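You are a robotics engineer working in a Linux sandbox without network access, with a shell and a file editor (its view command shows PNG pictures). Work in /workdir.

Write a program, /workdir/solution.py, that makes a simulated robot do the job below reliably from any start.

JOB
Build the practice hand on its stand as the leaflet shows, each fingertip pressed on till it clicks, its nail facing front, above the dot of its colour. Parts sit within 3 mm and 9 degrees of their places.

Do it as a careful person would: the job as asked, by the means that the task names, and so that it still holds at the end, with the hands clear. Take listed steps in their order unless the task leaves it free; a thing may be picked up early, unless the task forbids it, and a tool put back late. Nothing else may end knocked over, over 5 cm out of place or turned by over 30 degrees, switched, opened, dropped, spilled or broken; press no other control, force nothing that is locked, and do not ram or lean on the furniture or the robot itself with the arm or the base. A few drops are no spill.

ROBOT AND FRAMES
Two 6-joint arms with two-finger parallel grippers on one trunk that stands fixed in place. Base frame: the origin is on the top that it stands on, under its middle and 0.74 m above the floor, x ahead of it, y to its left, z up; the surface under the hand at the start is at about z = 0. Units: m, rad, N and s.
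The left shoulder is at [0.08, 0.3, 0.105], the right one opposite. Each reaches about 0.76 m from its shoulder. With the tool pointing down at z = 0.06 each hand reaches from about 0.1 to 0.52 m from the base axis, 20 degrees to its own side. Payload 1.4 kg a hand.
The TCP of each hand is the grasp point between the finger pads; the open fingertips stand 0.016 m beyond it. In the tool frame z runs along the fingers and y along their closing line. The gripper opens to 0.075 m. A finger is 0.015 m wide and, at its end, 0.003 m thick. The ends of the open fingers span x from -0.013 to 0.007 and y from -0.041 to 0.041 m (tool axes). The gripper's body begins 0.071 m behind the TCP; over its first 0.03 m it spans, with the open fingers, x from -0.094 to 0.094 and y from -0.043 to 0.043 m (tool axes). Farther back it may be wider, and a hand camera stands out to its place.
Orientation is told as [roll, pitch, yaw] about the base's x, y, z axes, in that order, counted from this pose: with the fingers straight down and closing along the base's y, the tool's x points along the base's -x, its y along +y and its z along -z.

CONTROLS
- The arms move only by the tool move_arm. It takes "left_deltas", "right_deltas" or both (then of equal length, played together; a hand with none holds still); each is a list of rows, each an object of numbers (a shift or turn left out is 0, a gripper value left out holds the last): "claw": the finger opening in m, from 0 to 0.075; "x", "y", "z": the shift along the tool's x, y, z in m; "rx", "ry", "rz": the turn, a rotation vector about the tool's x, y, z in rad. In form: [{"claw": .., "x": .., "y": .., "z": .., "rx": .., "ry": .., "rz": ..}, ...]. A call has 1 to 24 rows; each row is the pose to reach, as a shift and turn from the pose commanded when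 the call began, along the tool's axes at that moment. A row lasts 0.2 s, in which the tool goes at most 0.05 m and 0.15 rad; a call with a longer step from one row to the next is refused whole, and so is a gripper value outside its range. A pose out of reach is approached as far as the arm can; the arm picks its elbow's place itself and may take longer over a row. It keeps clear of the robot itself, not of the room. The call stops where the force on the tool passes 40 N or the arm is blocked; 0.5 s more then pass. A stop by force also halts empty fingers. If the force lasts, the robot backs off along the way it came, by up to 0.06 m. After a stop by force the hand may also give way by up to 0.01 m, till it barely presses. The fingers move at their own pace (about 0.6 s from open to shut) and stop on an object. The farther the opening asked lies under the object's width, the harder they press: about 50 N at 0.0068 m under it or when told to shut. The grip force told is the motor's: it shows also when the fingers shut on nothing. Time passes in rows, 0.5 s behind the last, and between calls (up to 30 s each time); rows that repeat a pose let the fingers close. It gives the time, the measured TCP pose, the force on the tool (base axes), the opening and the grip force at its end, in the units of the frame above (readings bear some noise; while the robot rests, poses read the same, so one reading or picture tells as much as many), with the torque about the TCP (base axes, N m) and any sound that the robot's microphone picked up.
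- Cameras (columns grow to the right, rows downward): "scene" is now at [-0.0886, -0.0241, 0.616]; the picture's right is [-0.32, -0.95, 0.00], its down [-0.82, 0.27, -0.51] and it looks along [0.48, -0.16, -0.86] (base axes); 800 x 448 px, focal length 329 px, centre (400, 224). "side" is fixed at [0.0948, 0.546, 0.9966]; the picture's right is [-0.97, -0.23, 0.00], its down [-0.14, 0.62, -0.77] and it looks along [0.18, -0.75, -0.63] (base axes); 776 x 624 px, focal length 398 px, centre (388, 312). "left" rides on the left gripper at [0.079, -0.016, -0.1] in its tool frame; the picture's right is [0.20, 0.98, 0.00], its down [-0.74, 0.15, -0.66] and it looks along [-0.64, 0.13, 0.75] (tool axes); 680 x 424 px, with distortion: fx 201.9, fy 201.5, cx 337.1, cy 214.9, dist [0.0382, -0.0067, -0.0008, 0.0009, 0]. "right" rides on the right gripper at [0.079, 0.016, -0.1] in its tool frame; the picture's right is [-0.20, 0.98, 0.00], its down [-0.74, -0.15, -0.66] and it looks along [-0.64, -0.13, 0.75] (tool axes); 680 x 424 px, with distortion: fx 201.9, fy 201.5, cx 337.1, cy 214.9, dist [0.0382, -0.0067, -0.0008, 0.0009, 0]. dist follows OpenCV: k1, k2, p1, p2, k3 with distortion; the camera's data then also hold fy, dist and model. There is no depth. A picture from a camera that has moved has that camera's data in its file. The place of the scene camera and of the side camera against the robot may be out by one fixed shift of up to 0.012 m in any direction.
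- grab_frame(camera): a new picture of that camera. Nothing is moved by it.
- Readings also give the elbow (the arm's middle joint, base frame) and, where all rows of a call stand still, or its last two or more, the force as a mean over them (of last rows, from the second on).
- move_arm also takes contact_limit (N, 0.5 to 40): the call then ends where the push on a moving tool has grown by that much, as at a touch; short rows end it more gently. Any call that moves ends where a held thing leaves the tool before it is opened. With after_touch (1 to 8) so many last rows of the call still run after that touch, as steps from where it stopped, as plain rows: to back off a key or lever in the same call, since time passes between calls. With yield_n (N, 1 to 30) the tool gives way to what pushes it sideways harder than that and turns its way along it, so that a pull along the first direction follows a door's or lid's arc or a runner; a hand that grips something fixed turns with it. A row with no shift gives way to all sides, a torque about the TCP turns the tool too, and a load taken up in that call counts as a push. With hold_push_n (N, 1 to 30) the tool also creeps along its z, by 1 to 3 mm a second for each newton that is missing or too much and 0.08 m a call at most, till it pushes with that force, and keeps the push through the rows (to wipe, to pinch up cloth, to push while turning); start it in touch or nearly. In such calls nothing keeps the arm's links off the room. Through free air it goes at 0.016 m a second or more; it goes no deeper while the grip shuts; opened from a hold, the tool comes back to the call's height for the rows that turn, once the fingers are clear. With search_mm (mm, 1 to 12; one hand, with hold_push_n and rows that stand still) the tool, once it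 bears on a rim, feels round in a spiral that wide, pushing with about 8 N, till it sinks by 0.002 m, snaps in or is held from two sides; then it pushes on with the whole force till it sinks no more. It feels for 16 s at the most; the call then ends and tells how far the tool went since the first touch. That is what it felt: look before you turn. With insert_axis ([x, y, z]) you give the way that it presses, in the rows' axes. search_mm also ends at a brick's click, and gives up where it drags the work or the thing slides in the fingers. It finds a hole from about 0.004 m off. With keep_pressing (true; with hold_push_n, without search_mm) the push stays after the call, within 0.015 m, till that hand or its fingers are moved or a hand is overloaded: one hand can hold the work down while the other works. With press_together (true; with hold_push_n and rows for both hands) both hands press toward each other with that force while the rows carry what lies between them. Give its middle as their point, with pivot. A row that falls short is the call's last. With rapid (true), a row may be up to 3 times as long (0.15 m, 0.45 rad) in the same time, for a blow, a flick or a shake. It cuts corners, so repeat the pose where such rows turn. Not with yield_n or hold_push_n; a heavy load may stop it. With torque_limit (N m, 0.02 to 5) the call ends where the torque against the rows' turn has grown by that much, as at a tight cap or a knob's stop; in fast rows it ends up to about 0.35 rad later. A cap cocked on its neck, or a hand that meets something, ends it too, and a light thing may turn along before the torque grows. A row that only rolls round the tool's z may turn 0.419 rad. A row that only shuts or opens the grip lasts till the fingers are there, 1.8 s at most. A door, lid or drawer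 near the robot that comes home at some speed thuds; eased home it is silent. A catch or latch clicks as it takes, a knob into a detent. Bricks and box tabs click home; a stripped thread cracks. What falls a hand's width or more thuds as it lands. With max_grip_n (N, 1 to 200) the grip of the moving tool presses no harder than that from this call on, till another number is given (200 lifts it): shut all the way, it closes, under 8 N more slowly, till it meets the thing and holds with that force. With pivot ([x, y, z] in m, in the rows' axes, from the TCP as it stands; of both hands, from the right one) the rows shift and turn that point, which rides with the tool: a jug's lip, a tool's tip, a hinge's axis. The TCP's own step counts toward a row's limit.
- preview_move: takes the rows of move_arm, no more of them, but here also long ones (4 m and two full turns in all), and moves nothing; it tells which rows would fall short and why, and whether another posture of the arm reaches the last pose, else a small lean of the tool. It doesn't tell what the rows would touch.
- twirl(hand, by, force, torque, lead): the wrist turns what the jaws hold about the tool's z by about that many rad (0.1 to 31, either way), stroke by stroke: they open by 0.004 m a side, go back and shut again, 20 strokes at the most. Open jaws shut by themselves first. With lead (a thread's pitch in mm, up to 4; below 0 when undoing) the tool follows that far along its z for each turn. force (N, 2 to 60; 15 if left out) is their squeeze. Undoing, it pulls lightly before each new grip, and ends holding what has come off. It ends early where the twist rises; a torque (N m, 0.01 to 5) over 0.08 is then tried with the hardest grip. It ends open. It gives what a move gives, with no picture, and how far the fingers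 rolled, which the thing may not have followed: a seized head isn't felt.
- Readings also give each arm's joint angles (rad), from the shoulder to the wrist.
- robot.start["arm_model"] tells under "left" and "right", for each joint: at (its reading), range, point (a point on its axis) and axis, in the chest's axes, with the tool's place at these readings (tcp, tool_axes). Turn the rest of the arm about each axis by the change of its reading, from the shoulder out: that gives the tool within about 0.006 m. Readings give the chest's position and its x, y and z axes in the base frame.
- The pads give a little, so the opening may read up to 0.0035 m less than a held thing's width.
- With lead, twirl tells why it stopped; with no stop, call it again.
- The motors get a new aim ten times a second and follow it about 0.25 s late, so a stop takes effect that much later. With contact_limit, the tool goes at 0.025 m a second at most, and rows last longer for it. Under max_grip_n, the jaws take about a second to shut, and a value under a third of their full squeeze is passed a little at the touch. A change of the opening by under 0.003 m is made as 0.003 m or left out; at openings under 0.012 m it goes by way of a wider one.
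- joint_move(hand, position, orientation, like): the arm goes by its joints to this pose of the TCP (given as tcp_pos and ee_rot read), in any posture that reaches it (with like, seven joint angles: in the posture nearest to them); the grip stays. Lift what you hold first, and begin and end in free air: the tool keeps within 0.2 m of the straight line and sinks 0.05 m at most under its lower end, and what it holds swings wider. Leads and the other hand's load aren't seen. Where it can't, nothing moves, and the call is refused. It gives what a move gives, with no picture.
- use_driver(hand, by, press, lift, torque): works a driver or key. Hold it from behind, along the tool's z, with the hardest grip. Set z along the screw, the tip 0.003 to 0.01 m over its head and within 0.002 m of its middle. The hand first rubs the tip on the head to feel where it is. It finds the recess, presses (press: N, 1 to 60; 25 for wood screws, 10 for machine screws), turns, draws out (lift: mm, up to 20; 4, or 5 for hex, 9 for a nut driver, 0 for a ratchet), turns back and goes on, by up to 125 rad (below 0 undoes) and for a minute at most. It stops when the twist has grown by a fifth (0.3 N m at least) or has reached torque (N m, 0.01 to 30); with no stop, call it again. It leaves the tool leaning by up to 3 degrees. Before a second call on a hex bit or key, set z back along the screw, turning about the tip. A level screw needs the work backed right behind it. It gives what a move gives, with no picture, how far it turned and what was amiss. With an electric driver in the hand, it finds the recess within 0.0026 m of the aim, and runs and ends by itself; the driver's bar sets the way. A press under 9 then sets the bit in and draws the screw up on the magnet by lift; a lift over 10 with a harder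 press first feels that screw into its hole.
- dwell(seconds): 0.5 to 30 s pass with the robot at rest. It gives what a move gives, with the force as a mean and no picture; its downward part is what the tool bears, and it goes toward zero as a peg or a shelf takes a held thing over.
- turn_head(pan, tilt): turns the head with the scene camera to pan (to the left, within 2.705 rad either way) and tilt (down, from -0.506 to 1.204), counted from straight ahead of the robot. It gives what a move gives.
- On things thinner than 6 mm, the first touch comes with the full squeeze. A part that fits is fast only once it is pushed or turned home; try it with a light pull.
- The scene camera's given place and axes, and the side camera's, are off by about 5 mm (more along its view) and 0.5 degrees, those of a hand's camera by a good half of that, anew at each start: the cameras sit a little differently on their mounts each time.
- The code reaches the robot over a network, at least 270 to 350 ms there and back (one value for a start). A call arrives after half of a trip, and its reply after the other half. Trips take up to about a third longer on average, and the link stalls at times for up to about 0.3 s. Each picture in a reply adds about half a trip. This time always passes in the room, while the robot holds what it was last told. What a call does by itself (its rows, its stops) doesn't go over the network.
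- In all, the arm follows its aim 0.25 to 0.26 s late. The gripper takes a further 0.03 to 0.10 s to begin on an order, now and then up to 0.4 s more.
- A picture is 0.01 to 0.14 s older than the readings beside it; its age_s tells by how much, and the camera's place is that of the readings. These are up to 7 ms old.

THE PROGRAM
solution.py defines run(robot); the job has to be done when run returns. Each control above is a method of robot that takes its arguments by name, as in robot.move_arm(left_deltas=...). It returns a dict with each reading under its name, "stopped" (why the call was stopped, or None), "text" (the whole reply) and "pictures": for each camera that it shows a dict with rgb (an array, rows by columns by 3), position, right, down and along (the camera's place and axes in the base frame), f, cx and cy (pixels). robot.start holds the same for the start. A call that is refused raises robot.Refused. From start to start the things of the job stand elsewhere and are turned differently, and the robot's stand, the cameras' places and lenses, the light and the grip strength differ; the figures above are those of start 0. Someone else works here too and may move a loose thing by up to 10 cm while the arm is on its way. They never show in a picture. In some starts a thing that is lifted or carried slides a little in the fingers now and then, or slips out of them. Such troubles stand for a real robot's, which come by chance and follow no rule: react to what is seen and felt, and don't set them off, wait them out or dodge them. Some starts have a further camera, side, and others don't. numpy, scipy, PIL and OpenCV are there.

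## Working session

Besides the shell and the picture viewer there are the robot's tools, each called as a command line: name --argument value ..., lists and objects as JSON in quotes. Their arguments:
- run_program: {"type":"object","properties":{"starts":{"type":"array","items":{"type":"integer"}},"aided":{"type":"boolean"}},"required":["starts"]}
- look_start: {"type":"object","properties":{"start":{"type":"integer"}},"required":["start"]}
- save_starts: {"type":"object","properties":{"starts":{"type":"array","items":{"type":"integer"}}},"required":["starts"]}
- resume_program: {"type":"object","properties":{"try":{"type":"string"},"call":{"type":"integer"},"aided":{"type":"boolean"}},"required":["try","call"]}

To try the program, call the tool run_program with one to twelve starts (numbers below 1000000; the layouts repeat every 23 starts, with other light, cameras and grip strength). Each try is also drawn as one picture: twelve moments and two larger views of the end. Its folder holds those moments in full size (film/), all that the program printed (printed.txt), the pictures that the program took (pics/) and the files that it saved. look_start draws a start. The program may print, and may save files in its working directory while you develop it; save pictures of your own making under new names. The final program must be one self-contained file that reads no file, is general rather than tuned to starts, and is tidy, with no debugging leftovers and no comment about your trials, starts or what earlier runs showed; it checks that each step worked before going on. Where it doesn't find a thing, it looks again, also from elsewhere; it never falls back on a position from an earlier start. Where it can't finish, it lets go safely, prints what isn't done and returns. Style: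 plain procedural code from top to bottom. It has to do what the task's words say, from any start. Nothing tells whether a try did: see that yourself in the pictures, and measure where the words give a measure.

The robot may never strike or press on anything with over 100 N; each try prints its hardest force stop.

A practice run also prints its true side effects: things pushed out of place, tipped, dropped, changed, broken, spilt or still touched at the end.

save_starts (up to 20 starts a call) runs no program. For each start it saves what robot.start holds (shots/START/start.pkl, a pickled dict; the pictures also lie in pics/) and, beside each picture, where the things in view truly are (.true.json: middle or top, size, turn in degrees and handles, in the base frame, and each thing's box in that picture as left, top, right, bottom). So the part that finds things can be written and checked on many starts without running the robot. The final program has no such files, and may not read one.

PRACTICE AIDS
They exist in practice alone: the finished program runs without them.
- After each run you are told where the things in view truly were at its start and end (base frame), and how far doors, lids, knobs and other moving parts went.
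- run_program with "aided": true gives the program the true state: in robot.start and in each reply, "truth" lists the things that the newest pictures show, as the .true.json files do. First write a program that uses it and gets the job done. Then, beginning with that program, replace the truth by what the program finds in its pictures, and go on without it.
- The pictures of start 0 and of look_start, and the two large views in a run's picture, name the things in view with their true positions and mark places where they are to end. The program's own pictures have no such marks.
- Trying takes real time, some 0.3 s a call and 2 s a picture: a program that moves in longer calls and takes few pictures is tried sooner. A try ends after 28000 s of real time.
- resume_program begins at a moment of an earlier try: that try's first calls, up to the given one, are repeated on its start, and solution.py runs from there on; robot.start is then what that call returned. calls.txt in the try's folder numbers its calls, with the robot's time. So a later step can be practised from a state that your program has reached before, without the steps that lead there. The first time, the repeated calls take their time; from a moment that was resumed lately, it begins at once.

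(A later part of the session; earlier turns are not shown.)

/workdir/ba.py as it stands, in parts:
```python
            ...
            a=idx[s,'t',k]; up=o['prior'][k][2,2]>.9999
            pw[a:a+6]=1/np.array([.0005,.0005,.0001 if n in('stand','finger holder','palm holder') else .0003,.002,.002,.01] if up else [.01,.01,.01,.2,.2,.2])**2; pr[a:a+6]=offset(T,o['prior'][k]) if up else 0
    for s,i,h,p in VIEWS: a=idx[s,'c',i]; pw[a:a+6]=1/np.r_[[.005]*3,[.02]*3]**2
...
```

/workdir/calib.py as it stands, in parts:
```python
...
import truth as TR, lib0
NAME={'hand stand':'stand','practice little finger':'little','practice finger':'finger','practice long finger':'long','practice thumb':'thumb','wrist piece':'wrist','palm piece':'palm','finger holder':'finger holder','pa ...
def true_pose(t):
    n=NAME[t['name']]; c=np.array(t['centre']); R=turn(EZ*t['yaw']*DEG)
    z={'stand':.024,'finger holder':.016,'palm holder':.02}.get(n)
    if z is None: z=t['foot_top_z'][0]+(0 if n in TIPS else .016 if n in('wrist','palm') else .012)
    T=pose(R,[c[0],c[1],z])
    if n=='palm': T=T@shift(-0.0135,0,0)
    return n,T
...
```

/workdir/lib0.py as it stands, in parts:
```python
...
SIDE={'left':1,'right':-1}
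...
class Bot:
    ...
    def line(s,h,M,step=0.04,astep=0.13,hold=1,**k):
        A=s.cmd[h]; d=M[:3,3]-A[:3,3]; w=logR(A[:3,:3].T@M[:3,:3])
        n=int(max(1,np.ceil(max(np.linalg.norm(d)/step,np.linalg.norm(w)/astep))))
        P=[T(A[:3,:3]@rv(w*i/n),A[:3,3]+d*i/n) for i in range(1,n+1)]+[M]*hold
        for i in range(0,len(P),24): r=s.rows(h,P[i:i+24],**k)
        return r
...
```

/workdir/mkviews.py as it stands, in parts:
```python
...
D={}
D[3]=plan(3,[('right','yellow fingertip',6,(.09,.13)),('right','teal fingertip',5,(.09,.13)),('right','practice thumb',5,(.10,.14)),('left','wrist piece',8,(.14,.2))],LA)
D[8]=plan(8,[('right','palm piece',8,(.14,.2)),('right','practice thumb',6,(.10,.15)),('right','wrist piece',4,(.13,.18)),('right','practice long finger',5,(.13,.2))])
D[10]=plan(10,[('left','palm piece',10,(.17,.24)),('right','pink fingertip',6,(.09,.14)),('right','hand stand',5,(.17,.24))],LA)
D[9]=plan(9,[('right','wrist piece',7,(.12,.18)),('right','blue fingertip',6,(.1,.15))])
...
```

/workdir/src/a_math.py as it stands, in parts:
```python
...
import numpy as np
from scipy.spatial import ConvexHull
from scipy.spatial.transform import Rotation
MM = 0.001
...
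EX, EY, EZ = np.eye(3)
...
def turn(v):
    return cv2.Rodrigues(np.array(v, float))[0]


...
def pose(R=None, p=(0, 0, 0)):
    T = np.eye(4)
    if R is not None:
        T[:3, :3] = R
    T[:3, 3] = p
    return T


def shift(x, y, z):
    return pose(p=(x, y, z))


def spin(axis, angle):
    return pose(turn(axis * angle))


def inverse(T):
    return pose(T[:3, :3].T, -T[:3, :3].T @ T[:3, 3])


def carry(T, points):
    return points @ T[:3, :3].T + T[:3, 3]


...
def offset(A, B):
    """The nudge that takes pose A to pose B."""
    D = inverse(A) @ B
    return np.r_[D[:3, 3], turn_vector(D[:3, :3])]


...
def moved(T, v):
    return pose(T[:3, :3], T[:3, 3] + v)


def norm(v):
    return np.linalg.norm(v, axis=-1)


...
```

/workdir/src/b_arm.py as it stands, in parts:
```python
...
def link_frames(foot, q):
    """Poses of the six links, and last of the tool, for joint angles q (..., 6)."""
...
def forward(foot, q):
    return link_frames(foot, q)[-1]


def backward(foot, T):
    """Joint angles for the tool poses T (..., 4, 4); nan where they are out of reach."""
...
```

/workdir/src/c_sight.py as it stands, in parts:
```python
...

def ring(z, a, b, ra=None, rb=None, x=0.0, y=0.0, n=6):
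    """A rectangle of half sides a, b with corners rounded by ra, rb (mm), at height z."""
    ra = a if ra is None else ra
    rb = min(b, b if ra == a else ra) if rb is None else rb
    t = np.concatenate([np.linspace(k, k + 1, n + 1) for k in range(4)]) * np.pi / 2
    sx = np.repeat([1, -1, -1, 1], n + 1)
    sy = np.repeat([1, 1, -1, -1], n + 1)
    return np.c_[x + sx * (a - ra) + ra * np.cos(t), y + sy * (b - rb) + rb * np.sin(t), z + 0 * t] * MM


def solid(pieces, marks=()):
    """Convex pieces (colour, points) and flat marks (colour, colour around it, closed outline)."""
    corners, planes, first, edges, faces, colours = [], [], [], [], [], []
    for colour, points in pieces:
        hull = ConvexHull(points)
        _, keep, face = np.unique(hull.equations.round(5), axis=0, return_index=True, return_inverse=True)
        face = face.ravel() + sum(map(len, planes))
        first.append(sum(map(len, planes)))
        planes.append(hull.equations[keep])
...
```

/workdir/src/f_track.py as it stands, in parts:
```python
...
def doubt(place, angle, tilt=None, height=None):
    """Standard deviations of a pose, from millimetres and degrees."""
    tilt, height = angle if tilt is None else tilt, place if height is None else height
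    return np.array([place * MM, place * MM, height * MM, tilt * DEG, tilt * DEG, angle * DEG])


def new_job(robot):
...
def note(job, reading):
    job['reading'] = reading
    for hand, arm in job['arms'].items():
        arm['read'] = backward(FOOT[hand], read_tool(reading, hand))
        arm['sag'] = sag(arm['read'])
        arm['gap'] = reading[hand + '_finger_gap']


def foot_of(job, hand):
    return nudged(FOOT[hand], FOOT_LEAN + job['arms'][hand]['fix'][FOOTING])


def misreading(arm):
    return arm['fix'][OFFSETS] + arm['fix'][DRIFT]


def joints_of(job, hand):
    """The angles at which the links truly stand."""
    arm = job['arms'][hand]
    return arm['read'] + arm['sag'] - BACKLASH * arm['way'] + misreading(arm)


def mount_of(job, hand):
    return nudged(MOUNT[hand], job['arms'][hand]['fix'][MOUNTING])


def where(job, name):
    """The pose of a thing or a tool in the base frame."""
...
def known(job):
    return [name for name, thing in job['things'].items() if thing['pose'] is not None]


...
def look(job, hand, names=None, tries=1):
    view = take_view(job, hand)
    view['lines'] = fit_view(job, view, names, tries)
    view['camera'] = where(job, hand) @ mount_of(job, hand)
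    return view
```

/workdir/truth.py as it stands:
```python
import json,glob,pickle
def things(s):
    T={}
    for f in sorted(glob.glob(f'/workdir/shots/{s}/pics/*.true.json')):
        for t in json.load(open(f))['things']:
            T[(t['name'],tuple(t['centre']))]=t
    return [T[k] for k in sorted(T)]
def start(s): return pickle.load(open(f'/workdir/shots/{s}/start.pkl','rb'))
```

```bash
cd /workdir && cat > src/e_shapes.py <<'EOF'


# ---------------------------------------------------------------- the things of the job (mm)
# A part's origin lies where it rests on its seat; z is up, -y its front, +x the thumb's side.
# A loft is a stack of rounded rectangles, each given as: z, half length, half width, corner radius, x, y.

FINGERS = {'thumb': (34, 10.75), 'index finger': (54, 9.0), 'long finger': (66, 9.0), 'ring finger': (54, 9.0), 'little finger': (38, 8.0)}
TIPS = {'red tip': (RED, 9.6), 'pink tip': (PINK, 8.12), 'yellow tip': (YELLOW, 8.12), 'teal tip': (TEAL, 8.12), 'blue tip': (BLUE, 7.7)}
PLATES = {'stand': 24, 'finger holder': 16, 'palm holder': 20}
SOCKETS = dict(zip(FINGERS, [(61, 0.3, 54), (33, 0.3, 86), (11, 0.3, 86), (-11, 0.3, 86), (-33, 0.3, 86)]))
FINGER_GIRTH = [(0, 0.92), (0.15, 0.99), (0.35, 0.95), (0.6, 1.0), (0.85, 0.92), (1, 0.885)]
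TIP_GIRTH = [(0, 0.98), (6, 1.005), (12, 1.01), (18, 0.955), (23, 0.81), (26.5, 0.46), (27.2, 0.11)]
NAIL = [(9, 3.1, -7.8, 0.6), (11, 6.1, -7.7, 2.1), (18, 7.3, -7.55, 3.05), (26, 6.9, -7.3, 2.65), (32, 5.3, -6.95, 1.35), (35, 3.1, -6.65, 0.2), (36.5, 0.9, -6.9, 0.1)]
WRIST = [(0, 29.6, 20.2), (4, 30.3, 21.07), (14, 29.0, 19.75), (24, 27.94, 18.89), (34, 27.85, 18.12), (42, 28.41, 17.43)]
PALM = [(0, 26.5, 16.5, 0), (10, 30.0, 17.5, 0), (25, 36.2, 16.4, 2), (45, 41.2, 15.5, 0.1), (65, 44.8, 14.5, 0.2), (84, 45.5, 13.1, 0.15), (86, 44.0, 10.8, 0.2)]
THUMB_BALL = [(12, 8.9, 8.9, 25.5), (22, 17.5, 15.5, 34.8), (34, 17.45, 14.5, 50.5), (46, 15.1, 13.3, 57.8), (53.9, 11.4, 11.4, 61.1)]
TENON = [(-16, 12.7, 6.8, 0.3), (-15.2, 13.5, 7.6, 0.6), (0, 13.5, 7.6, 0.6)]
PEG = [(-12, 4.0, 3.2, 0.3), (-11.2, 4.8, 4.0, 0.6), (0, 4.8, 4.0, 0.6)]
STUD = [(0, 4.0, 3.0, 1.0), (7.2, 4.0, 3.0, 1.0)]
# A jaw's cross sections: z, x of its back and front edge, thickness at the back and at the front.
JAW = np.array([(-66, -94, 7, 14, 26), (-49, -94, 6, 12, 26.5), (-36, -65, 6, 9, 20), (-27, -50, 6, 7, 15.5), (-9, -27, 6, 5, 7), (16, -6.5, 5, 3, 3)])


def loft(rows, x=0.0, y=0.0, z=0.0):
    return np.array([(*row, 0, 0)[:6] for row in rows], float) + [z, 0, 0, 0, x, y]


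def oblong(z, a, b, x=0.0, y=0.0):
    return ring(z, a, b, 0.3, x, y, n=1)


def built(lofts, marks=(), extra=(), facets=6):
    pieces = [(colour, np.vstack([ring(*row, n=facets if row[3] > 2 else 2) for row in rows[k:k + 2]]))
              for colour, rows in lofts if colour is not None for k in range(len(rows) - 1)]
    shape = solid(pieces + list(extra), marks)
    shape['lofts'] = [rows * MM for _, rows in lofts]
    shape['blur'] = np.diag(np.r_[[0.12 * MM] * 3, [0.15 * MM / shape['radius']] * 3] ** 2)
    return shape


def stand_shape():
    marks = [(DARK, PURPLE, oblong(0, 15.3, 10.4, 0, 8)), (WHITE, PURPLE, oblong(0, 71.1, 12.1, 0, -36))]
    marks += [(colour, WHITE, ring(0, 8.5, 8.5, 8.5, x, -36)) for (colour, _), (x, _, _) in zip(TIPS.values(), SOCKETS.values())]
    return built([(PURPLE, loft([(-22, 75, 55, 12.2), (-1, 75, 55, 12.2), (0, 74, 54, 11.2)]))], marks)


def holder_shape(name, marks):
    return built([(GREY, loft([(0.8 - PLATES[name], 100, 120, 10), (0, 100, 120, 10)]))], marks)


def wrist_shape():
    return built([(SKIN, loft([(z, a, b, b) for z, a, b in WRIST])), (STEEL, loft(TENON))], [(HOLE, SKIN, oblong(42, 14.2, 7.3))])


def palm_shape():
    lofts = [(SKIN, loft([(z, a, b, b * 0.95, x) for z, a, b, x in rows])) for rows in (PALM, THUMB_BALL)]
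    return built(lofts + [(STEEL, loft(TENON))], [(HOLE, SKIN, oblong(z, 5.5, 4.85, x, y)) for x, y, z in SOCKETS.values()])


def finger_shape(length, girth):
    body = loft([(t * length, girth * s, girth * s * 0.955, girth * s * 0.955) for t, s in FINGER_GIRTH])
    return built([(SKIN, body), (STEEL, loft(PEG)), (STEEL, loft(STUD, z=length))], facets=4)


def tip_shape(colour, girth):
    body = loft([(z, 8 * s, 7.64 * s, 7.64 * s, 0, 0.35) for z, s in TIP_GIRTH]) * np.r_[1, [girth / 8] * 5]
    t = np.array([-1, -1, -0.67, -0.33, 0, 0.33, 0.67, 1, 1])
    back = np.r_[0.6, np.zeros(7), 0.6]
    nail = np.vstack([np.c_[t * w * girth / 8, (y + curl * t * t + back) * girth / 8, z + 0 * t] for z, w, y, curl in NAIL]) * MM
    nail_room = loft([(z, w, curl / 2 + 0.3, 0.3, 0, y + curl / 2) for z, w, y, curl in NAIL]) * np.r_[1, [girth / 8] * 5]
    return built([(SKIN, body), (None, nail_room)], [(HOLE, SKIN, oblong(0, 5.25, 4.8)[::-1])], [(colour, nail)], facets=4)


def jaw_shape(side):
    rims = [np.array([(back, 0, z), (front, 0, z), (back, thin, z), (front, thick, z)]) * [MM, side * MM, MM] for z, back, front, thin, thick in JAW]
    return solid([(DARK, np.vstack(rims[k:k + 2])) for k in range(len(rims) - 1)])


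SHAPES = {'stand': stand_shape(), 'finger holder': holder_shape('finger holder', []), 'palm holder': holder_shape('palm holder', []),
          'wrist': wrist_shape(), 'palm': palm_shape(), **{name: finger_shape(*size) for name, size in FINGERS.items()},
          **{name: tip_shape(*look) for name, look in TIPS.items()}}
JAWS = {side: jaw_shape(side) for side in (-1, 1)}
GRIPPER = solid([(DARK, np.array([(x, y, z) for x in (-94, 9) for y in (-65, 65) for z in (-61, -200)]) * MM)])

# Each part's place in the finished hand, in the leaflet's order: what it sits on, and where.
SEATS = {'wrist': ('stand', shift(0, 8 * MM, 0)), 'palm': ('wrist', shift(0, 0, 42 * MM)),
         **{name: ('palm', shift(*np.array(at) * MM)) for name, at in SOCKETS.items()},
         **{tip: (finger, shift(0, 0, FINGERS[finger][0] * MM)) for tip, finger in zip(TIPS, FINGERS)}}
# Where the parts are kept, unless they have been left lying about.
STORES = {'wrist': ('palm holder', shift(0, -55 * MM, 0)), 'palm': ('palm holder', shift(0, 50 * MM, 0)),
          **{name: ('finger holder', shift(x * MM, 50 * MM, 0)) for name, x in zip(FINGERS, (-39, -78, 39, 78, 0))},
          **{name: ('finger holder', shift(x * MM, -50 * MM, 0)) for name, x in zip(TIPS, (0, 39, -78, 78, -39))}}
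EOF
python3 - <<'EOF'
s=open('/workdir/src/c_sight.py').read()
a=s.index('def ring('); b=s.index('def solid(')
s=s[:a]+'''def ring(z, a, b, r, x=0.0, y=0.0, n=6):
    """A rectangle of half sides a, b with corners rounded by r (mm), at height z."""
    t = np.concatenate([np.linspace(k, k + 1, n + 1) for k in range(4)]) * np.pi / 2
    sx, sy = np.repeat([1, -1, -1, 1], n + 1), np.repeat([1, 1, -1, -1], n + 1)
    return np.c_[x + sx * (a - r) + r * np.cos(t), y + sy * (b - r) + r * np.sin(t), z + 0 * t] * MM


'''+s[b:]
open('/workdir/src/c_sight.py','w').write(s)
EOF
cat > src/g_room.py <<'EOF'


# ---------------------------------------------------------------- keeping clear of things

def jaw_balls():
    balls = []
    for z in (16, 12, 8, 3, -2, -8, -14, -21, -29, -38, -47, -56, -65):
        back, front, thin, thick = (np.interp(z, JAW[:, 0], JAW[:, k]) for k in range(1, 5))
        for t in np.linspace(0, 1, int((front - back) / (5 if z > -15 else 11)) + 2):
            balls += [(back + t * (front - back), y, z, 0) for y in (0, thin + t * (thick - thin))]
    return np.array(balls) * MM


def string_of_balls(a, b, count):
    return np.linspace(a, b, count) * MM


JAW_BALLS = jaw_balls()
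BODY_BALLS = np.vstack([string_of_balls((x, -44, -79, 12), (x, 44, -79, 12), 6) for x in (-86, -66, -46, -26, -6)]
                       + [string_of_balls((-44, 0, -110, 34), (-44, 0, -185, 34), 4), string_of_balls((-88, -25, -98, 13), (-88, 25, -98, 13), 3)])
CAMERA_BALLS = string_of_balls((-15, 0, -135, 8), (65, 16, -120, 8), 6), string_of_balls((88, 17, -113, 24), (0, 0, 0, 0), 1)
LINK_BALLS = {1: string_of_balls((0, 0, 0, 55), (0, 0, 264, 48), 7),
              2: np.vstack([string_of_balls((-55, 0, 20, 42), (-60, 0, 245, 38), 7)]),
              3: string_of_balls((-15, 0, 74, 34), (-80, 0, 74, 34), 3)}


def gripper_balls(hand, gap):
    """Balls (x, y, z, radius) that cover the gripper, in the tool's axes."""
    jaw = JAW_BALLS + [0, gap / 2, 0, 0]
    return np.vstack([jaw, jaw * [1, -1, 1, 1], BODY_BALLS, np.vstack(CAMERA_BALLS) * [1, -SIDE[hand], 1, 1]])


def balls_at(T, balls):
    places = balls[:, :3] @ np.swapaxes(T[..., :3, :3], -1, -2) + T[..., None, :3, 3]
    return np.concatenate([places, np.broadcast_to(balls[:, 3:], places.shape[:-1] + (1,))], -1)


def arm_balls(foot, q):
    frames = link_frames(foot, q)
    return np.concatenate([balls_at(frames[k], balls) for k, balls in LINK_BALLS.items()], -2)


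def distance(lofts, points):
    """How far points lie outside the lofts; below zero inside."""
    nearest = np.full(len(points), np.inf)
    x, y, z = points.T
    for rows in lofts:
        a, b, r, x0, y0 = (np.interp(z, rows[:, 0], rows[:, k]) if np.ptp(rows[:, k]) else rows[0, k] for k in range(1, 6))
        u, v = abs(x - x0) - a + r, abs(y - y0) - b + r
        side = np.hypot(np.maximum(u, 0), np.maximum(v, 0)) + np.minimum(np.maximum(u, v), 0) - r
        end = np.maximum(rows[0, 0] - z, z - rows[-1, 0])
        nearest = np.minimum(nearest, np.hypot(np.maximum(side, 0), np.maximum(end, 0)) + np.minimum(np.maximum(side, end), 0))
    return nearest


def obstacle(shape, T, margin=0.0):
    return dict(lofts=shape['lofts'], middle=carry(T, shape['centre']), radius=shape['radius'], back=inverse(T), margin=margin)


def clearance(obstacles, balls, enough=0.03):
    """For each set of balls (sets, balls, 4) the least room to the table and the obstacles, up to what is enough."""
    room = np.minimum((balls[..., 2] - balls[..., 3]).min(1), enough)
    middle = balls[..., :3].mean(1)
    radius = (norm(balls[..., :3] - middle[:, None]) + balls[..., 3]).max(1)
    for thing in obstacles:
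        reach = thing['radius'] + thing['margin'] + enough
        near = np.flatnonzero(norm(middle - thing['middle']) < radius + reach)
        row, column = np.nonzero(((balls[near, :, :3] - thing['middle']) ** 2).sum(-1) < (balls[near, :, 3] + reach) ** 2)
        if len(row):
            close = balls[near[row], column]
            np.minimum.at(room, near[row], distance(thing['lofts'], carry(thing['back'], close[:, :3])) - close[:, 3] - thing['margin'])
    return room
EOF
cat > src/h_move.py <<'EOF'


# ---------------------------------------------------------------- moving
# A joint stays behind its aim by its friction, so each aim is set ahead by the lag last seen in that direction.

PLAY = np.array([7, 18, 18, 18, 17, 12]) * 0.001
ROW_KEYS = ('x', 'y', 'z', 'rx', 'ry', 'rz')


def send(job, hand, aims, claw=None, **options):
    """Play rows that take the arm's aim through these joint angles."""
    arm = job['arms'][hand]
    for k in range(0, len(aims), 24):
        now = forward(FOOT[hand], arm['aim'])
        rows = [dict(zip(ROW_KEYS, offset(now, T).tolist())) for T in forward(FOOT[hand], np.array(aims[k:k + 24]))]
        if claw is not None:
            rows = [dict(row, claw=float(claw)) for row in rows]
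        note(job, job['robot'].move_arm(**{hand + '_deltas': rows}, **options))
        arm['aim'] = aims[k:k + 24][-1]
        if job['reading']['stopped']:
            return False
    return True


def as_read(job, hand, q):
    return q - misreading(job['arms'][hand]) - sag(q)


def in_rows(hand, aims, stride=1.0):
    """The same way, with rows added where a step would be too long for one."""
    rows = []
    for a, b in zip(aims, aims[1:]):
        step = offset(forward(FOOT[hand], a), forward(FOOT[hand], b))
        count = int(max(norm(step[:3]) / 0.042, norm(step[3:]) / 0.13, abs(b - a).max() / 0.25) / stride) + 1
        rows += list(np.linspace(a, b, count + 1)[1:])
    return rows


def follow(job, hand, path, claw=None, rest=2, stride=1.0):
    """Take the links through these angles and let them come to rest; False if the robot stopped the move."""
    arm = job['arms'][hand]
    last, way, aims = joints_of(job, hand), arm['way'].copy(), [arm['aim']]
    ahead = arm['aim'] - arm['read']
    start = last
    for q, read in zip(path, as_read(job, hand, np.array(path))):
        turning = (abs(q - last) > 0.0008) & (np.sign(q - last) != way)
        way[turning] = np.sign(q - last)[turning]
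        ahead[turning] = arm['lag'][(way > 0).astype(int), range(6)][turning]
        last = np.where(turning | (np.sign(q - last) == way), q, last)
        aims.append(np.clip(read + BACKLASH * way + ahead, LOWEST + 0.004, HIGHEST - 0.004))
    rows = in_rows(hand, aims, stride)
    done = send(job, hand, rows + rows[-1:] * rest, claw)
    arm['way'] = way
    if done and rest:
        slid = np.flatnonzero((joints_of(job, hand) - start) * way > 0.004)
        at = (way[slid] > 0).astype(int), slid
        arm['lag'][at] += 0.7 * (np.clip((arm['aim'] - arm['read'])[slid], -0.05, 0.05) - arm['lag'][at])
    return done


def straight(job, hand, T, step=0.01):
    """Joint angles that take the tool from where it is to T in a straight line."""
    now = where(job, hand)
    way, about = T[:3, 3] - now[:3, 3], offset(now, T)[3:]
    count = int(max(norm(way) / step, norm(about) / (6 * step))) + 1
    return backward(foot_of(job, hand), np.array([pose(now[:3, :3] @ turn(about * t), now[:3, 3] + way * t) for t in np.arange(1, count + 1) / count]))


def take_aim(job, hand):
    """Set the arm's aim to where the arm is, so that it is known again."""
    reading = job['reading']
    job['arms'][hand]['aim'] = job['arms'][hand]['read']
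    note(job, job['robot'].joint_move(hand=hand, position=list(reading[hand + '_tcp_pos']), orientation=list(reading[hand + '_ee_rot'])))
EOF
cat > dv.py <<'EOF'
"dev loader: execs src pieces + drawing helpers"
import glob,pickle,sys,time,json,os
for _f in sorted(glob.glob('/workdir/src/*.py')): exec(compile(open(_f).read(),_f,'exec'))
np.set_printoptions(precision=3,suppress=True,linewidth=220)
def draw(view,lines,z=2,crop=None,txt=None):
    im=(np.clip(view['rgb'][:,:,::-1]*.85,0,1)**.8*255).astype(np.uint8)
    x0=y0=0
    if crop is not None:
        x0,y0,w,h=[int(c) for c in crop]; x0=int(np.clip(x0,0,im.shape[1]-w)); y0=int(np.clip(y0,0,im.shape[0]-h)); im=im[y0:y0+h,x0:x0+w]
    im=cv2.resize(im,None,fx=z,fy=z,interpolation=cv2.INTER_CUBIC)
    for l in (lines.values() if isinstance(lines,dict) else lines):
        for i,uv in enumerate(l['uv']):
            c=(0,220,0) if 'weight' not in l or l['weight'][i]>.2 else (0,0,255)
            p=((uv-[x0,y0]+0.5)*z-0.5)
            if z>=2.5: cv2.circle(im,(int(p[0]*16),int(p[1]*16)),12,c,-1,cv2.LINE_AA,4)
            else: cv2.circle(im,(int(round(p[0])),int(round(p[1]))),0,c,-1)
    if txt is not None: cv2.putText(im,str(txt),(5,20),0,0.55,(0,0,255),2)
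    return im
def tile(ims,n,path):
    ims=list(ims)
    while len(ims)%n: ims.append(ims[0]*0)
    cv2.imwrite(path,np.vstack([np.hstack(ims[i:i+n]) for i in range(0,len(ims),n)]))
TN={'hand stand':'stand','practice little finger':'little finger','practice finger':'finger','practice long finger':'long finger','practice thumb':'thumb','wrist piece':'wrist','palm piece':'palm','finger holder':'finger holder','palm holder':'palm holder',**{c+' fingertip':c+' tip' for c in('red','pink','yellow','teal','blue')}}
def true_poses(things):
    "upright things only are right"
    out={}
    for t in things:
        n=TN.get(t['name'])
        if n is None: continue
        c=np.array(t['centre']); R=turn(EZ*t['yaw']*DEG)
        z=PLATES[n]*MM if n in PLATES else t['foot_top_z'][0]+(0 if n in TIPS else .016 if n in('wrist','palm') else .012)
        T=pose(R,[c[0],c[1],z])
        if n=='palm': T=T@shift(-0.0135,0,0)
        if n=='finger': out.setdefault('_f',[]).append(T)
        elif t['tilt']<12: out[n]=T
    if 'finger holder' in out:
        for T in out.get('_f',[]): out['index finger' if (inverse(out['finger holder'])@T)[0,3]<0 else 'ring finger']=T
    out.pop('_f',0)
    return out
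def seed_truth(job,things,spread=1.):
    TP=true_poses(things)
    for n in PLATES: put(job,n,None,TP[n],doubt(spread,spread/2,0.05,0.1))
    for n,T in TP.items():
        if n in PLATES: continue
        on,S=STORES[n]
        if norm((TP[on]@S)[:3,3]-T[:3,3])<.004: put(job,n,on,S,doubt(.4,1.5,.7,.2))
        else: put(job,n,None,T,doubt(1.5,3,5 if n=='wrist' else 1,1))
EOF
cat > t2.py <<'EOF'
from dv import *
import truth as TR
class Fake:
    def grab_frame(s,camera): return dict(pictures={camera:s.p})
    def dwell(s,seconds): return s.r
s=int(sys.argv[1]); run={0:'006_start0'}.get(s,f'007_start{s}')
L=[l for l in pickle.load(open(f'runs/{run}/log.pkl','rb')) if l['kind']=='pic' and l['tag'] not in('grip','jaws')]
R=Fake(); R.start=TR.start(s); job=new_job(R); seed_truth(job,TR.things(s)); ims=[]
import lib0
seen=set()
for i,l in enumerate(L):
    h=l['cam']; R.p=l['pic']; R.r=l['r']; note(job,l['r']); arm=job['arms'][h]; arm['way']=np.sign(backward(FOOT[h],l['cmd'][h])-arm['read'])
    t=time.time(); before=where(job,h)@mount_of(job,h); v=look(job,h,tries=1 if h in seen else 4); seen.add(h)
    print(i,h,'%.2fs'%(time.time()-t),offset(before,v['camera'])*1e3,' '.join('%s %.2f'%(n[:6],x['support']) for n,x in v['lines'].items()))
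    ims.append(draw(v,v['lines'],1,txt=i))
for h in HANDS: print(job['arms'][h]['fix']*1e3,'\n',np.sqrt(np.diag(job['cov']))[job['arms'][h]['at']]*1e3)
for n in known(job): print(n,offset(STORES[n][1],job['things'][n]['pose'])*1e3 if job['things'][n]['on'] else '')
tile(ims[:36:4],3,'v/a.png')
EOF
export OMP_NUM_THREADS=1 OPENBLAS_NUM_THREADS=1; python3 t2.py 0
```

```text
0 right 1.02s [ 3.619  0.844 -7.112  9.525  4.189 -3.013] stand 0.77 finger 0.95 thumb 0.48 index  0.72 long f 0.73 ring f 0.62 little 0.66 red ti 0.77 pink t 0.77 yellow 0.77 blue t 0.78
1 right 0.21s [ 0.42   0.977 -1.336 -0.541 -5.775  3.024] stand 0.96 finger 0.97 index  0.69 long f 0.61 little 0.63 red ti 0.58 yellow 0.62 blue t 0.49
2 right 0.17s [ 0.517 -0.505 -0.414  1.408 -0.736  1.24 ] finger 0.76 thumb 0.44 index  0.71 long f 0.79 ring f 0.72 little 0.67 red ti 0.82 pink t 0.81 yellow 0.85 teal t 0.69 blue t 0.79
3 right 0.10s [ 0.554  0.246  0.172 -0.604  0.979  1.838] finger 0.95 thumb 0.47 index  0.69 long f 0.74 ring f 0.74 little 0.62 red ti 0.69 pink t 0.45 yellow 0.74 teal t 0.80 blue t 0.75
4 right 0.10s [ 0.023 -0.177  0.291 -0.402  0.155 -0.379] finger 0.94 thumb 0.42 index  0.77 long f 0.73 ring f 0.70 little 0.61 red ti 0.79 pink t 0.82 yellow 0.83 teal t 0.80 blue t 0.72
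5 right 0.11s [-0.105 -0.052  0.437  2.007 -0.437 -2.361] finger 0.91 index  0.42 long f 0.77 ring f 0.61 little 0.62 red ti 0.83 pink t 0.78 teal t 0.69 blue t 0.71
6 right 0.11s [-0.37   0.585  0.327  1.624 -0.433 -1.442] finger 0.90 long f 0.60 ring f 0.60 little 0.40 red ti 0.65 pink t 0.64 teal t 0.65 blue t 0.53
7 right 0.07s [ 0.369 -0.207 -0.314  1.111  0.151  1.307] finger 0.92 ring f 0.47 red ti 0.53 pink t 0.70 teal t 0.70 blue t 0.53
8 right 0.10s [ 0.827  0.16  -0.381  1.094 -1.381  2.749] stand 0.68 finger 0.97 index  0.71 long f 0.69 little 0.54 yellow 0.72
9 right 0.08s [ 0.038  0.626  0.505 -3.149  3.324 -1.489] stand 0.86 finger 0.54 thumb 0.31 index  0.67 long f 0.66 little 0.56 yellow 0.77 blue t 0.72
10 right 0.09s [-0.444 -0.051 -0.42   1.107 -0.456 -2.062] stand 0.71 finger 0.91 palm h 0.96 palm 0.86 thumb 0.50 index  0.74 long f 0.62 little 0.64 yellow 0.79 blue t 0.69
11 right 0.06s [ 0.32   0.192  0.201 -1.08  -1.062  0.059] finger 0.44 index  0.68 long f 0.78 ring f 0.73 little 0.65
12 right 0.07s [ 0.152  0.178 -0.138  0.213 -0.14   0.988] finger 0.86 thumb 0.47 index  0.71 long f 0.71 ring f 0.68 little 0.69
13 right 0.06s [-0.338  0.262 -0.138  0.281 -1.918 -0.616] finger 0.75 thumb 0.43 index  0.57 long f 0.60 ring f 0.61 little 0.59
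14 right 0.08s [-0.136 -0.306  0.134  1.087 -0.405  0.311] finger 0.94 index  0.53 long f 0.80 ring f 0.62 little 0.72 pink t 0.85 teal t 0.70
15 right 0.08s [-0.175  0.364 -0.372  0.589  1.544  0.046] finger 0.55 index  0.39 long f 0.62 ring f 0.70 little 0.58 red ti 0.84 pink t 0.73 teal t 0.71
16 right 0.09s [-0.344 -0.799 -0.14   2.092 -0.247 -0.743] stand 0.88 palm h 0.91 wrist 0.65 palm 0.79
17 right 0.06s [ 0.545 -0.067 -0.098 -0.109 -0.172  2.957] stand 0.89 palm h 0.93 wrist 0.53 palm 0.76
18 right 0.07s [-0.345  0.012  0.571 -1.409  0.191 -0.119] stand 0.90 palm h 0.85 wrist 0.62 palm 0.76
19 right 0.11s [-0.43   0.48   0.78  -6.824 -6.218 -4.551] stand 0.92 finger 0.98 palm h 0.97 wrist 0.31 palm 0.74 thumb 0.53 index  0.74 little 0.64 yellow 0.81 blue t 0.83
20 right 0.12s [-0.782 -0.302 -1.566  8.856  0.546 -3.355] stand 0.89 finger 0.85 palm h 0.77 palm 0.63 thumb 0.54 index  0.73 long f 0.70 ring f 0.67 little 0.55 red ti 0.69 pink t 0.68 yellow 0.79 teal t 0.73 blue t 0.62
21 right 0.11s [ 0.357  0.186  0.094 -0.739  2.923  1.384] stand 0.84 finger 0.98 thumb 0.53 index  0.89 little 0.49 yellow 0.71 blue t 0.09
22 left 0.29s [ 5.116 -0.986 10.9   21.018 32.611 46.906] palm h 0.97 palm 0.80
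23 left 0.08s [ 0.488  0.81   3.885  1.22  -2.473 -1.566] palm h 0.40 palm 0.58
24 left 0.08s [-1.242  0.178 -0.355  1.539  3.077 -0.339] palm h 0.60 palm 0.67 thumb 0.60
25 left 0.06s [ 1.117 -0.136 -0.154 -3.804 -0.471  4.741] palm h 0.48 palm 0.61
26 left 0.06s [-2.132 -0.429 -0.191 -2.232 -4.364  4.01 ] stand 0.74 palm h 0.98 wrist 0.24 palm 0.57 thumb 0.52
27 left 0.05s [ 1.242  0.045 -0.392  0.517  2.668  4.17 ] palm h 0.62 palm 0.35
28 left 0.06s [ 0.312  0.444  0.386 -3.502 -1.804  1.946] stand 0.84 palm h 0.76 wrist 0.42 palm 0.64
29 left 0.07s [ 0.945  0.615 -0.293  1.776 -1.183  1.627] stand 0.97 palm h 0.81 wrist 0.63 palm 0.68
30 left 0.09s [-0.451  0.182 -0.108  1.618 -0.847 -3.121] stand 0.92 finger 0.89 palm h 0.86 wrist 0.49 palm 0.41 thumb 0.48 index  0.68 yellow 0.42 blue t 0.31
31 left 0.06s [-0.317 -1.151 -0.821  2.893  0.31  -1.067] palm h 0.96 wrist 0.43 palm 0.62
32 left 0.06s [ 0.389  0.051  0.333 -0.194 -0.064  2.791] stand 0.87 palm h 0.82 wrist 0.39 palm 0.80
33 left 0.07s [-0.674  0.264 -0.372 -0.181  0.564 -3.234] palm h 0.91 wrist 0.29 palm 0.73 thumb 0.47
34 left 0.08s [ 0.452  0.095  0.108 -0.133 -0.228  1.01 ] stand 0.72 finger 0.99 palm h 0.91 wrist 0.37 palm 0.66 thumb 0.47 yellow 0.51
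35 left 0.07s [ 0.245  0.162  0.126 -0.515 -1.36   1.955] stand 0.97 palm h 0.84 wrist 0.47
36 left 0.06s [-0.295 -0.201  0.021 -0.717 -0.675 -2.548] stand 0.72 palm h 0.88 wrist 0.54 palm 0.60
37 left 0.08s [-0.144  0.177 -0.367  2.407 -0.052 -0.323] stand 0.85 finger 0.86 palm h 0.97 wrist 0.32 thumb 0.53 index  0.70 yellow 0.60 blue t 0.03
[13.384  1.613 -1.819 31.492 47.803  9.872  3.665  1.632 -2.204  3.092 -0.903  0.     2.087 -1.061  6.922  0.996  0.717  0.345 -0.066 -0.264 -0.086  0.079 -0.101  0.582] 
 [1.818 1.576 3.226 3.285 0.767 3.073 0.901 0.657 0.82  1.205 1.277 0.    0.369 0.197 0.13  0.617 1.985 2.262 0.596 0.573 0.566 0.979 0.938 0.99 ]
[ 1.341  0.168 -1.925 -0.277  5.861 -0.009 -4.203 -0.423 -0.614  0.753  1.54   0.     2.671 -0.187 -3.946  0.811  1.083  0.138 -0.364  0.095 -0.307 -2.552  0.624  0.095] 
 [1.693 0.915 2.004 2.218 0.656 3.004 0.565 0.614 0.638 0.528 1.018 0.    0.384 0.206 0.113 0.527 1.968 2.249 0.632 0.627 0.556 0.79  0.916 0.9  ]
stand 
finger holder 
palm holder 
wrist 
palm 
thumb 
index finger [-0.222  0.044 -0.681  5.885  1.566 -0.437]
long finger [-0.     0.035 -0.821  3.867 -1.299  0.936]
ring finger [ 0.053  0.031 -0.762  3.752 -3.314  4.257]
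little finger [-0.022  0.022 -0.712  7.196 -1.678  0.464]
red tip [-0.082 -0.521  0.321  3.677 -2.805  3.53 ]
pink tip [-0.016 -0.577  0.293 -1.555 -2.143 -4.228]
yellow tip [-0.232 -0.478  0.259  0.27  -0.134 -3.871]
teal tip [ 0.089 -0.497  0.223 -0.866 -5.921 11.195]
blue tip [-0.098 -0.535  0.299 -0.976 -2.62   0.382]
```

```bash
cd /workdir && cat >> src/g_room.py <<'EOF'


def post(x, y, low, high, radius):
    """An upright cylinder as an obstacle."""
    half = (high - low) / 2
    lofts = [loft([(-half, radius, radius, radius), (half, radius, radius, radius)])]
    return obstacle(dict(lofts=lofts, centre=np.zeros(3), radius=np.hypot(half, radius)), shift(x, y, low + half))


def rides_on(job, name, carrier):
    while name not in (carrier, None, *HANDS):
        name = job['things'][name]['on']
    return name == carrier


def surroundings(job, hand, without=()):
    """What an arm has to keep clear of."""
    other = HANDS[1 - HANDS.index(hand)]
    things = [obstacle(SHAPES[name], where(job, name)) for name in known(job) if name not in without and not rides_on(job, name, hand)]
    balls = [arm_balls(foot_of(job, other), joints_of(job, other)), balls_at(where(job, other), OTHER_HAND)]
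    robot = [post(x, y, z - r, z + r, r) for x, y, z, r in np.vstack(balls)] + [post(0.06, 0.3 * SIDE[other], 0, 0.1, 0.06)]
    return things + robot + job['room'] + CAMERA_POLE


def load_balls(name, held):
    """Points on a part that has pose `held` in the tool's axes."""
    bulk = SHAPES[name]['bulk']
    _, keep = np.unique(np.rint(bulk / 0.005), axis=0, return_index=True)
    return np.c_[carry(held, bulk[keep]), np.zeros(len(keep))]


def room_for(job, hand, q, balls, obstacles, enough=0.03):
    """The room that the arm, and the balls that ride on its tool, have at joint angles q (n, 6); -1 out of range."""
    room, read = np.full(len(q), -1.0), q - misreading(job['arms'][hand])
    fine = np.flatnonzero(np.all((read > LOWEST + 0.03) & (read < HIGHEST - 0.03), 1))
    foot, own_foot = foot_of(job, hand), [post(0.06, 0.3 * SIDE[hand], 0, 0.1, 0.06)]
    for k in range(0, len(fine), 200):
        rows = fine[k:k + 200]
        links, tool = arm_balls(foot, q[rows]), forward(foot, q[rows])
        bulky = balls_at(tool, OTHER_HAND)[:, :, None]
        itself = (norm(bulky[..., :3] - links[:, None, :7, :3]) - bulky[..., 3] - links[:, None, :7, 3]).min((1, 2))
        room[rows] = np.min([clearance(obstacles + own_foot, balls_at(tool, balls), enough), clearance(obstacles, links, enough), itself + 0.02], 0)
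    return room


OTHER_HAND = np.array([(0, 0, -5, 45), (-40, 0, -60, 70), (-44, 0, -150, 45), (85, 0, -113, 40), (25, 0, -128, 25)]) * MM
CAMERA_POLE = [post(0, 0, 0, 0.03, 0.05)] + [post(-0.22 * z, 0, z, z + 0.1, 0.04) for z in np.arange(0, 0.6, 0.1)]
EOF
cat > src/i_plan.py <<'EOF'


# ---------------------------------------------------------------- finding ways

JOINT_REACH = np.array([0.45, 0.45, 0.4, 0.27, 0.2, 0.14])


def carried_balls(job, hand, gap):
    held = job['arms'][hand]['holds']
    balls = gripper_balls(hand, gap)
    return balls if held is None else np.vstack([balls, load_balls(held, job['things'][held]['pose'])])


def between(a, b, step=0.012):
    return np.linspace(a, b, int(norm((b - a) * JOINT_REACH) / step) + 2)


def find_way(job, hand, goal, gap):
    """Corners (joint angles) of a free way from where the arm is to the goal; None if none is found."""
    foot, random = foot_of(job, hand), job['random']
    balls, obstacles = carried_balls(job, hand, gap), surroundings(job, hand)
    misread = misreading(job['arms'][hand])
    ends = np.array([np.clip(joints_of(job, hand), LOWEST + misread + 0.031, HIGHEST + misread - 0.031), goal])
    slack = room_for(job, hand, ends, balls, obstacles)
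    slack = np.minimum(0.7 * slack, slack - 0.001)

    def is_free(q):
        need = (slack + 0.2 * norm((q[:, None] - ends) * JOINT_REACH)).min(1)
        return room_for(job, hand, q, balls, obstacles) >= np.minimum(need, 0.025)

    if is_free(between(*ends)).all():
        return list(ends)
    tools = forward(foot, ends)
    nodes = [backward(foot, np.array([moved(T, d * way) for T in tools for way in (EZ, -T[:3, 2]) for d in (0.03, 0.06, 0.12)]))]
    for count in (150, 500):
        share = random.uniform(-0.3, 1.3, (count, 1)).clip(0, 1)
        nodes.append(ends[0] + share * (goal - ends[0]) + random.uniform(0.15, 1, (count, 1)) * random.normal([0, -0.2, -0.2, -0.2, 0, 0], 0.45, (count, 6)))
        q = np.vstack(nodes)
        q = q[~np.isnan(q).any(1)]
        q = np.vstack([ends, q[is_free(q)]])
        length, checked = norm((q[:, None] - q) * JOINT_REACH) ** 1.2 + 0.04, set()
        for _ in range(count * 2):
            cost, before = dijkstra(length, indices=0, return_predecessors=True)
            if np.isinf(cost[1]):
                break
            chain = [1]
            while chain[0] != 0:
                chain.insert(0, before[chain[0]])
            for a, b in zip(chain, chain[1:]):
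                if (a, b) not in checked and not is_free(between(q[a], q[b])).all():
                    length[a, b] = length[b, a] = 0
                    break
                checked.add((a, b))
            else:
                return list(q[chain])
    return None


def travel(job, hand, goal, claw=None):
    """Take the arm to the goal (joint angles) through free air; False if it didn't get there."""
    corners = find_way(job, hand, goal, max(job['arms'][hand]['gap'], claw or 0))
    if corners is None:
        return False
    path = [q for a, b in zip(corners, corners[1:]) for q in [*between(a, b, 0.045)[1:], b]]
    return follow(job, hand, path, claw)
EOF
sed -i 's/^from scipy.spatial import ConvexHull/from scipy.sparse.csgraph import dijkstra\nfrom scipy.spatial import ConvexHull/' src/a_math.py
cat > t1.py <<'EOF'
from dv import *
import truth as TR
for s in(0,1,2,11):
    st=TR.start(s)
    for c in('scene','side'):
        if c in st['pictures']: print(s,c,st['pictures'][c]['position'])
ims=[]
for s in(1,2,5,8,11,20):
    st=TR.start(s); p=st['pictures'].get('side',st['pictures']['scene']) if s in(5,) else st['pictures']['scene']
    ims.append(cv2.resize(p['rgb'][:,:,::-1],(640,420)))
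tile(ims,3,'v/a.png')
EOF
python3 t1.py
```

```text
0 scene [-0.089 -0.024  0.616]
0 side [0.095 0.546 0.997]
1 scene [-0.516  0.754  0.905]
1 side [0.616 0.531 1.507]
2 scene [ 1.883 -0.393  0.977]
2 side [0.871 0.078 1.591]
11 scene [-0.162  0.577  0.899]
11 side [0.552 0.928 1.585]
```

View /workdir/v/a.png

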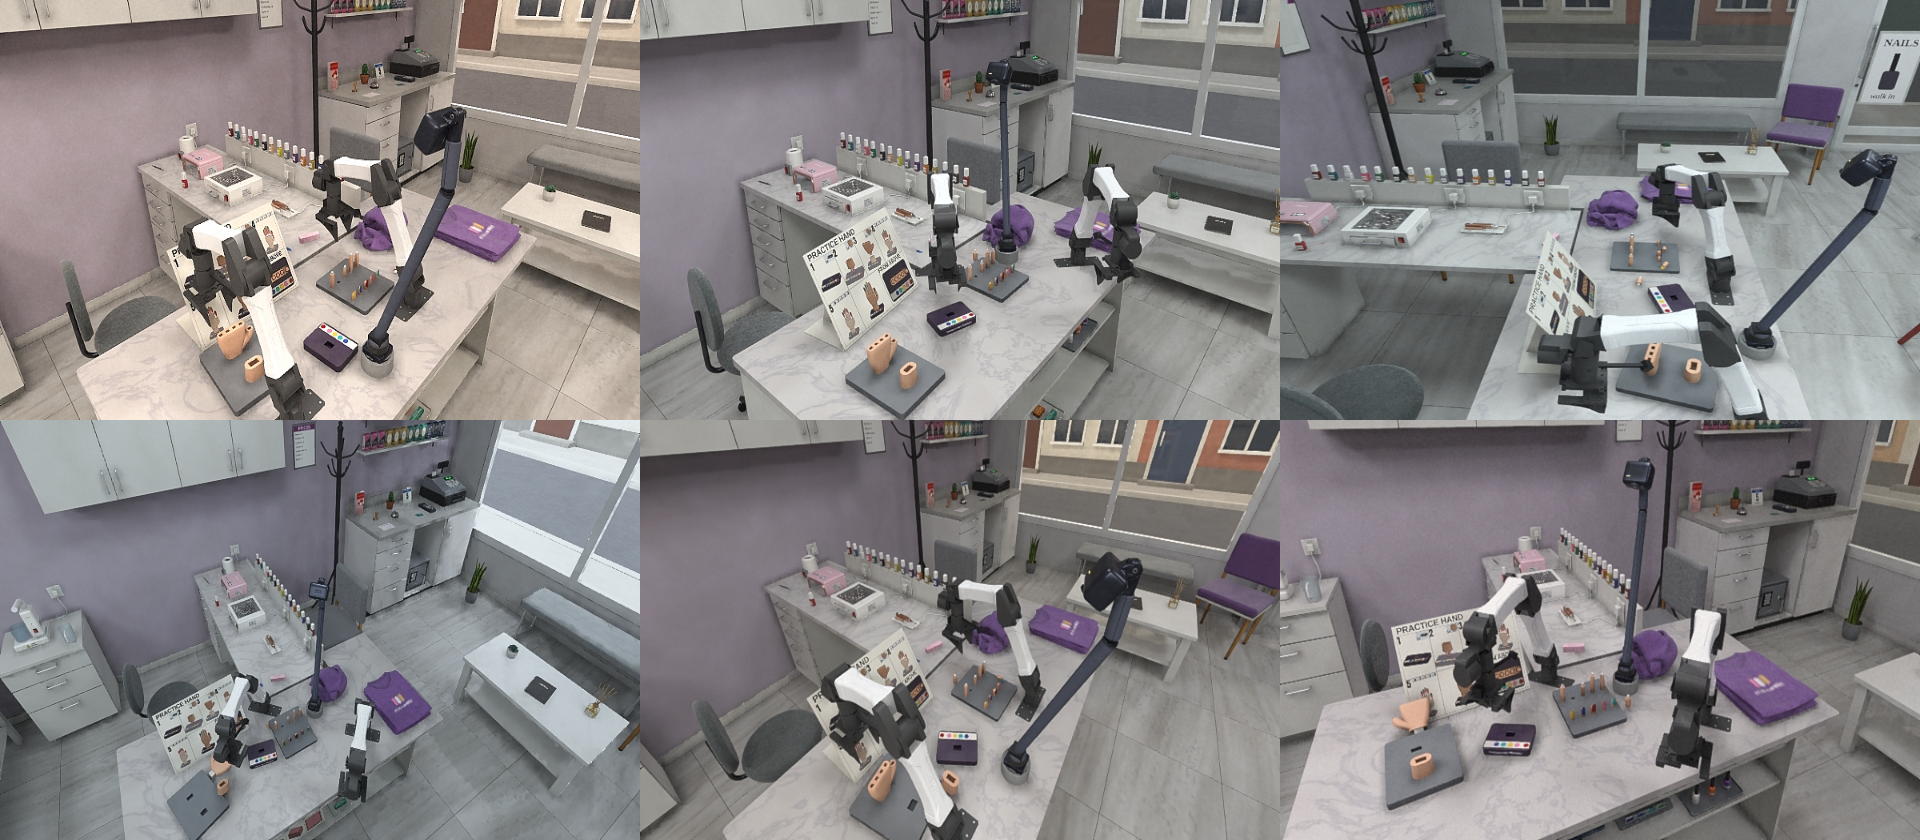

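```bash
cd /workdir && cat >> src/i_plan.py <<'EOF'


# ---------------------------------------------------------------- choosing grips

def grip_spots(name):
    """Where a part can be held: x, z (mm), the turn of the closing line from front-to-back (degrees), width (mm), cost."""
    if name == 'wrist':
        return [(0, z, 0, 2 * b, 0) for z, b in ((32, 18.3), (22, 19.1))] + [(0, 28, 90, 56, 1.0)]
    if name == 'palm':
        return [(x, z, 0, 2 * b, cost) for x, z, b, cost in ((0, 70, 14.2, 0), (0, 55, 15, 0.1), (0, 40, 15.7, 0.4))]
    around = [(a, 0.5 * abs(np.sin(2 * a * DEG)) + 0.2 * abs(np.sin(a * DEG))) for a in range(-75, 91, 15)]
    if name in FINGERS:
        length, girth = FINGERS[name]
        return [(0, z, a, 1.85 * girth, cost + extra) for a, cost in around for z, extra in ((length - 8, 0.2), (0.6 * length, 0))]
    return [(0, 12, a, 1.97 * TIPS[name][1], cost) for a, cost in around]


def grips_on(name):
    """Tool poses in a part's axes that hold it, with the jaws' gap on the way there and a cost for each."""
    tools, gaps, costs = [], [], []
    for x, z, around, width, cost in grip_spots(name):
        for half_turn in (0, 180):
            for tilt in range(-120, 121, 10):
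                for depth in (1, 8):
                    tools.append(shift(x * MM, 0, z * MM) @ spin(EZ, (around + half_turn) * DEG) @ spin(EY, tilt * DEG)
                                 @ pose(POINTING_DOWN) @ shift((2.5 - 0.2 * depth) * MM, 0, -depth * MM))
                    gaps.append(width * MM)
                    costs.append(cost + (tilt / 60) ** 2 + 0.3 * (tilt > 10) + 0.03 * depth)
    tools, gaps, costs = np.array(tools), np.array(gaps), np.array(costs)
    fits = np.zeros(len(tools), bool)
    for gap in np.unique(gaps):
        balls = gripper_balls('left', gap + 0.008)
        fits[gaps == gap] = clearance([obstacle(SHAPES[name], np.eye(4))], balls_at(tools[gaps == gap] + shift(0, 0, 1) - np.eye(4), balls) * 1, 0.01) > -1
    return dict(tool=tools[fits], width=gaps[fits], cost=costs[fits])
EOF
echo
```

```text
(no output)
```

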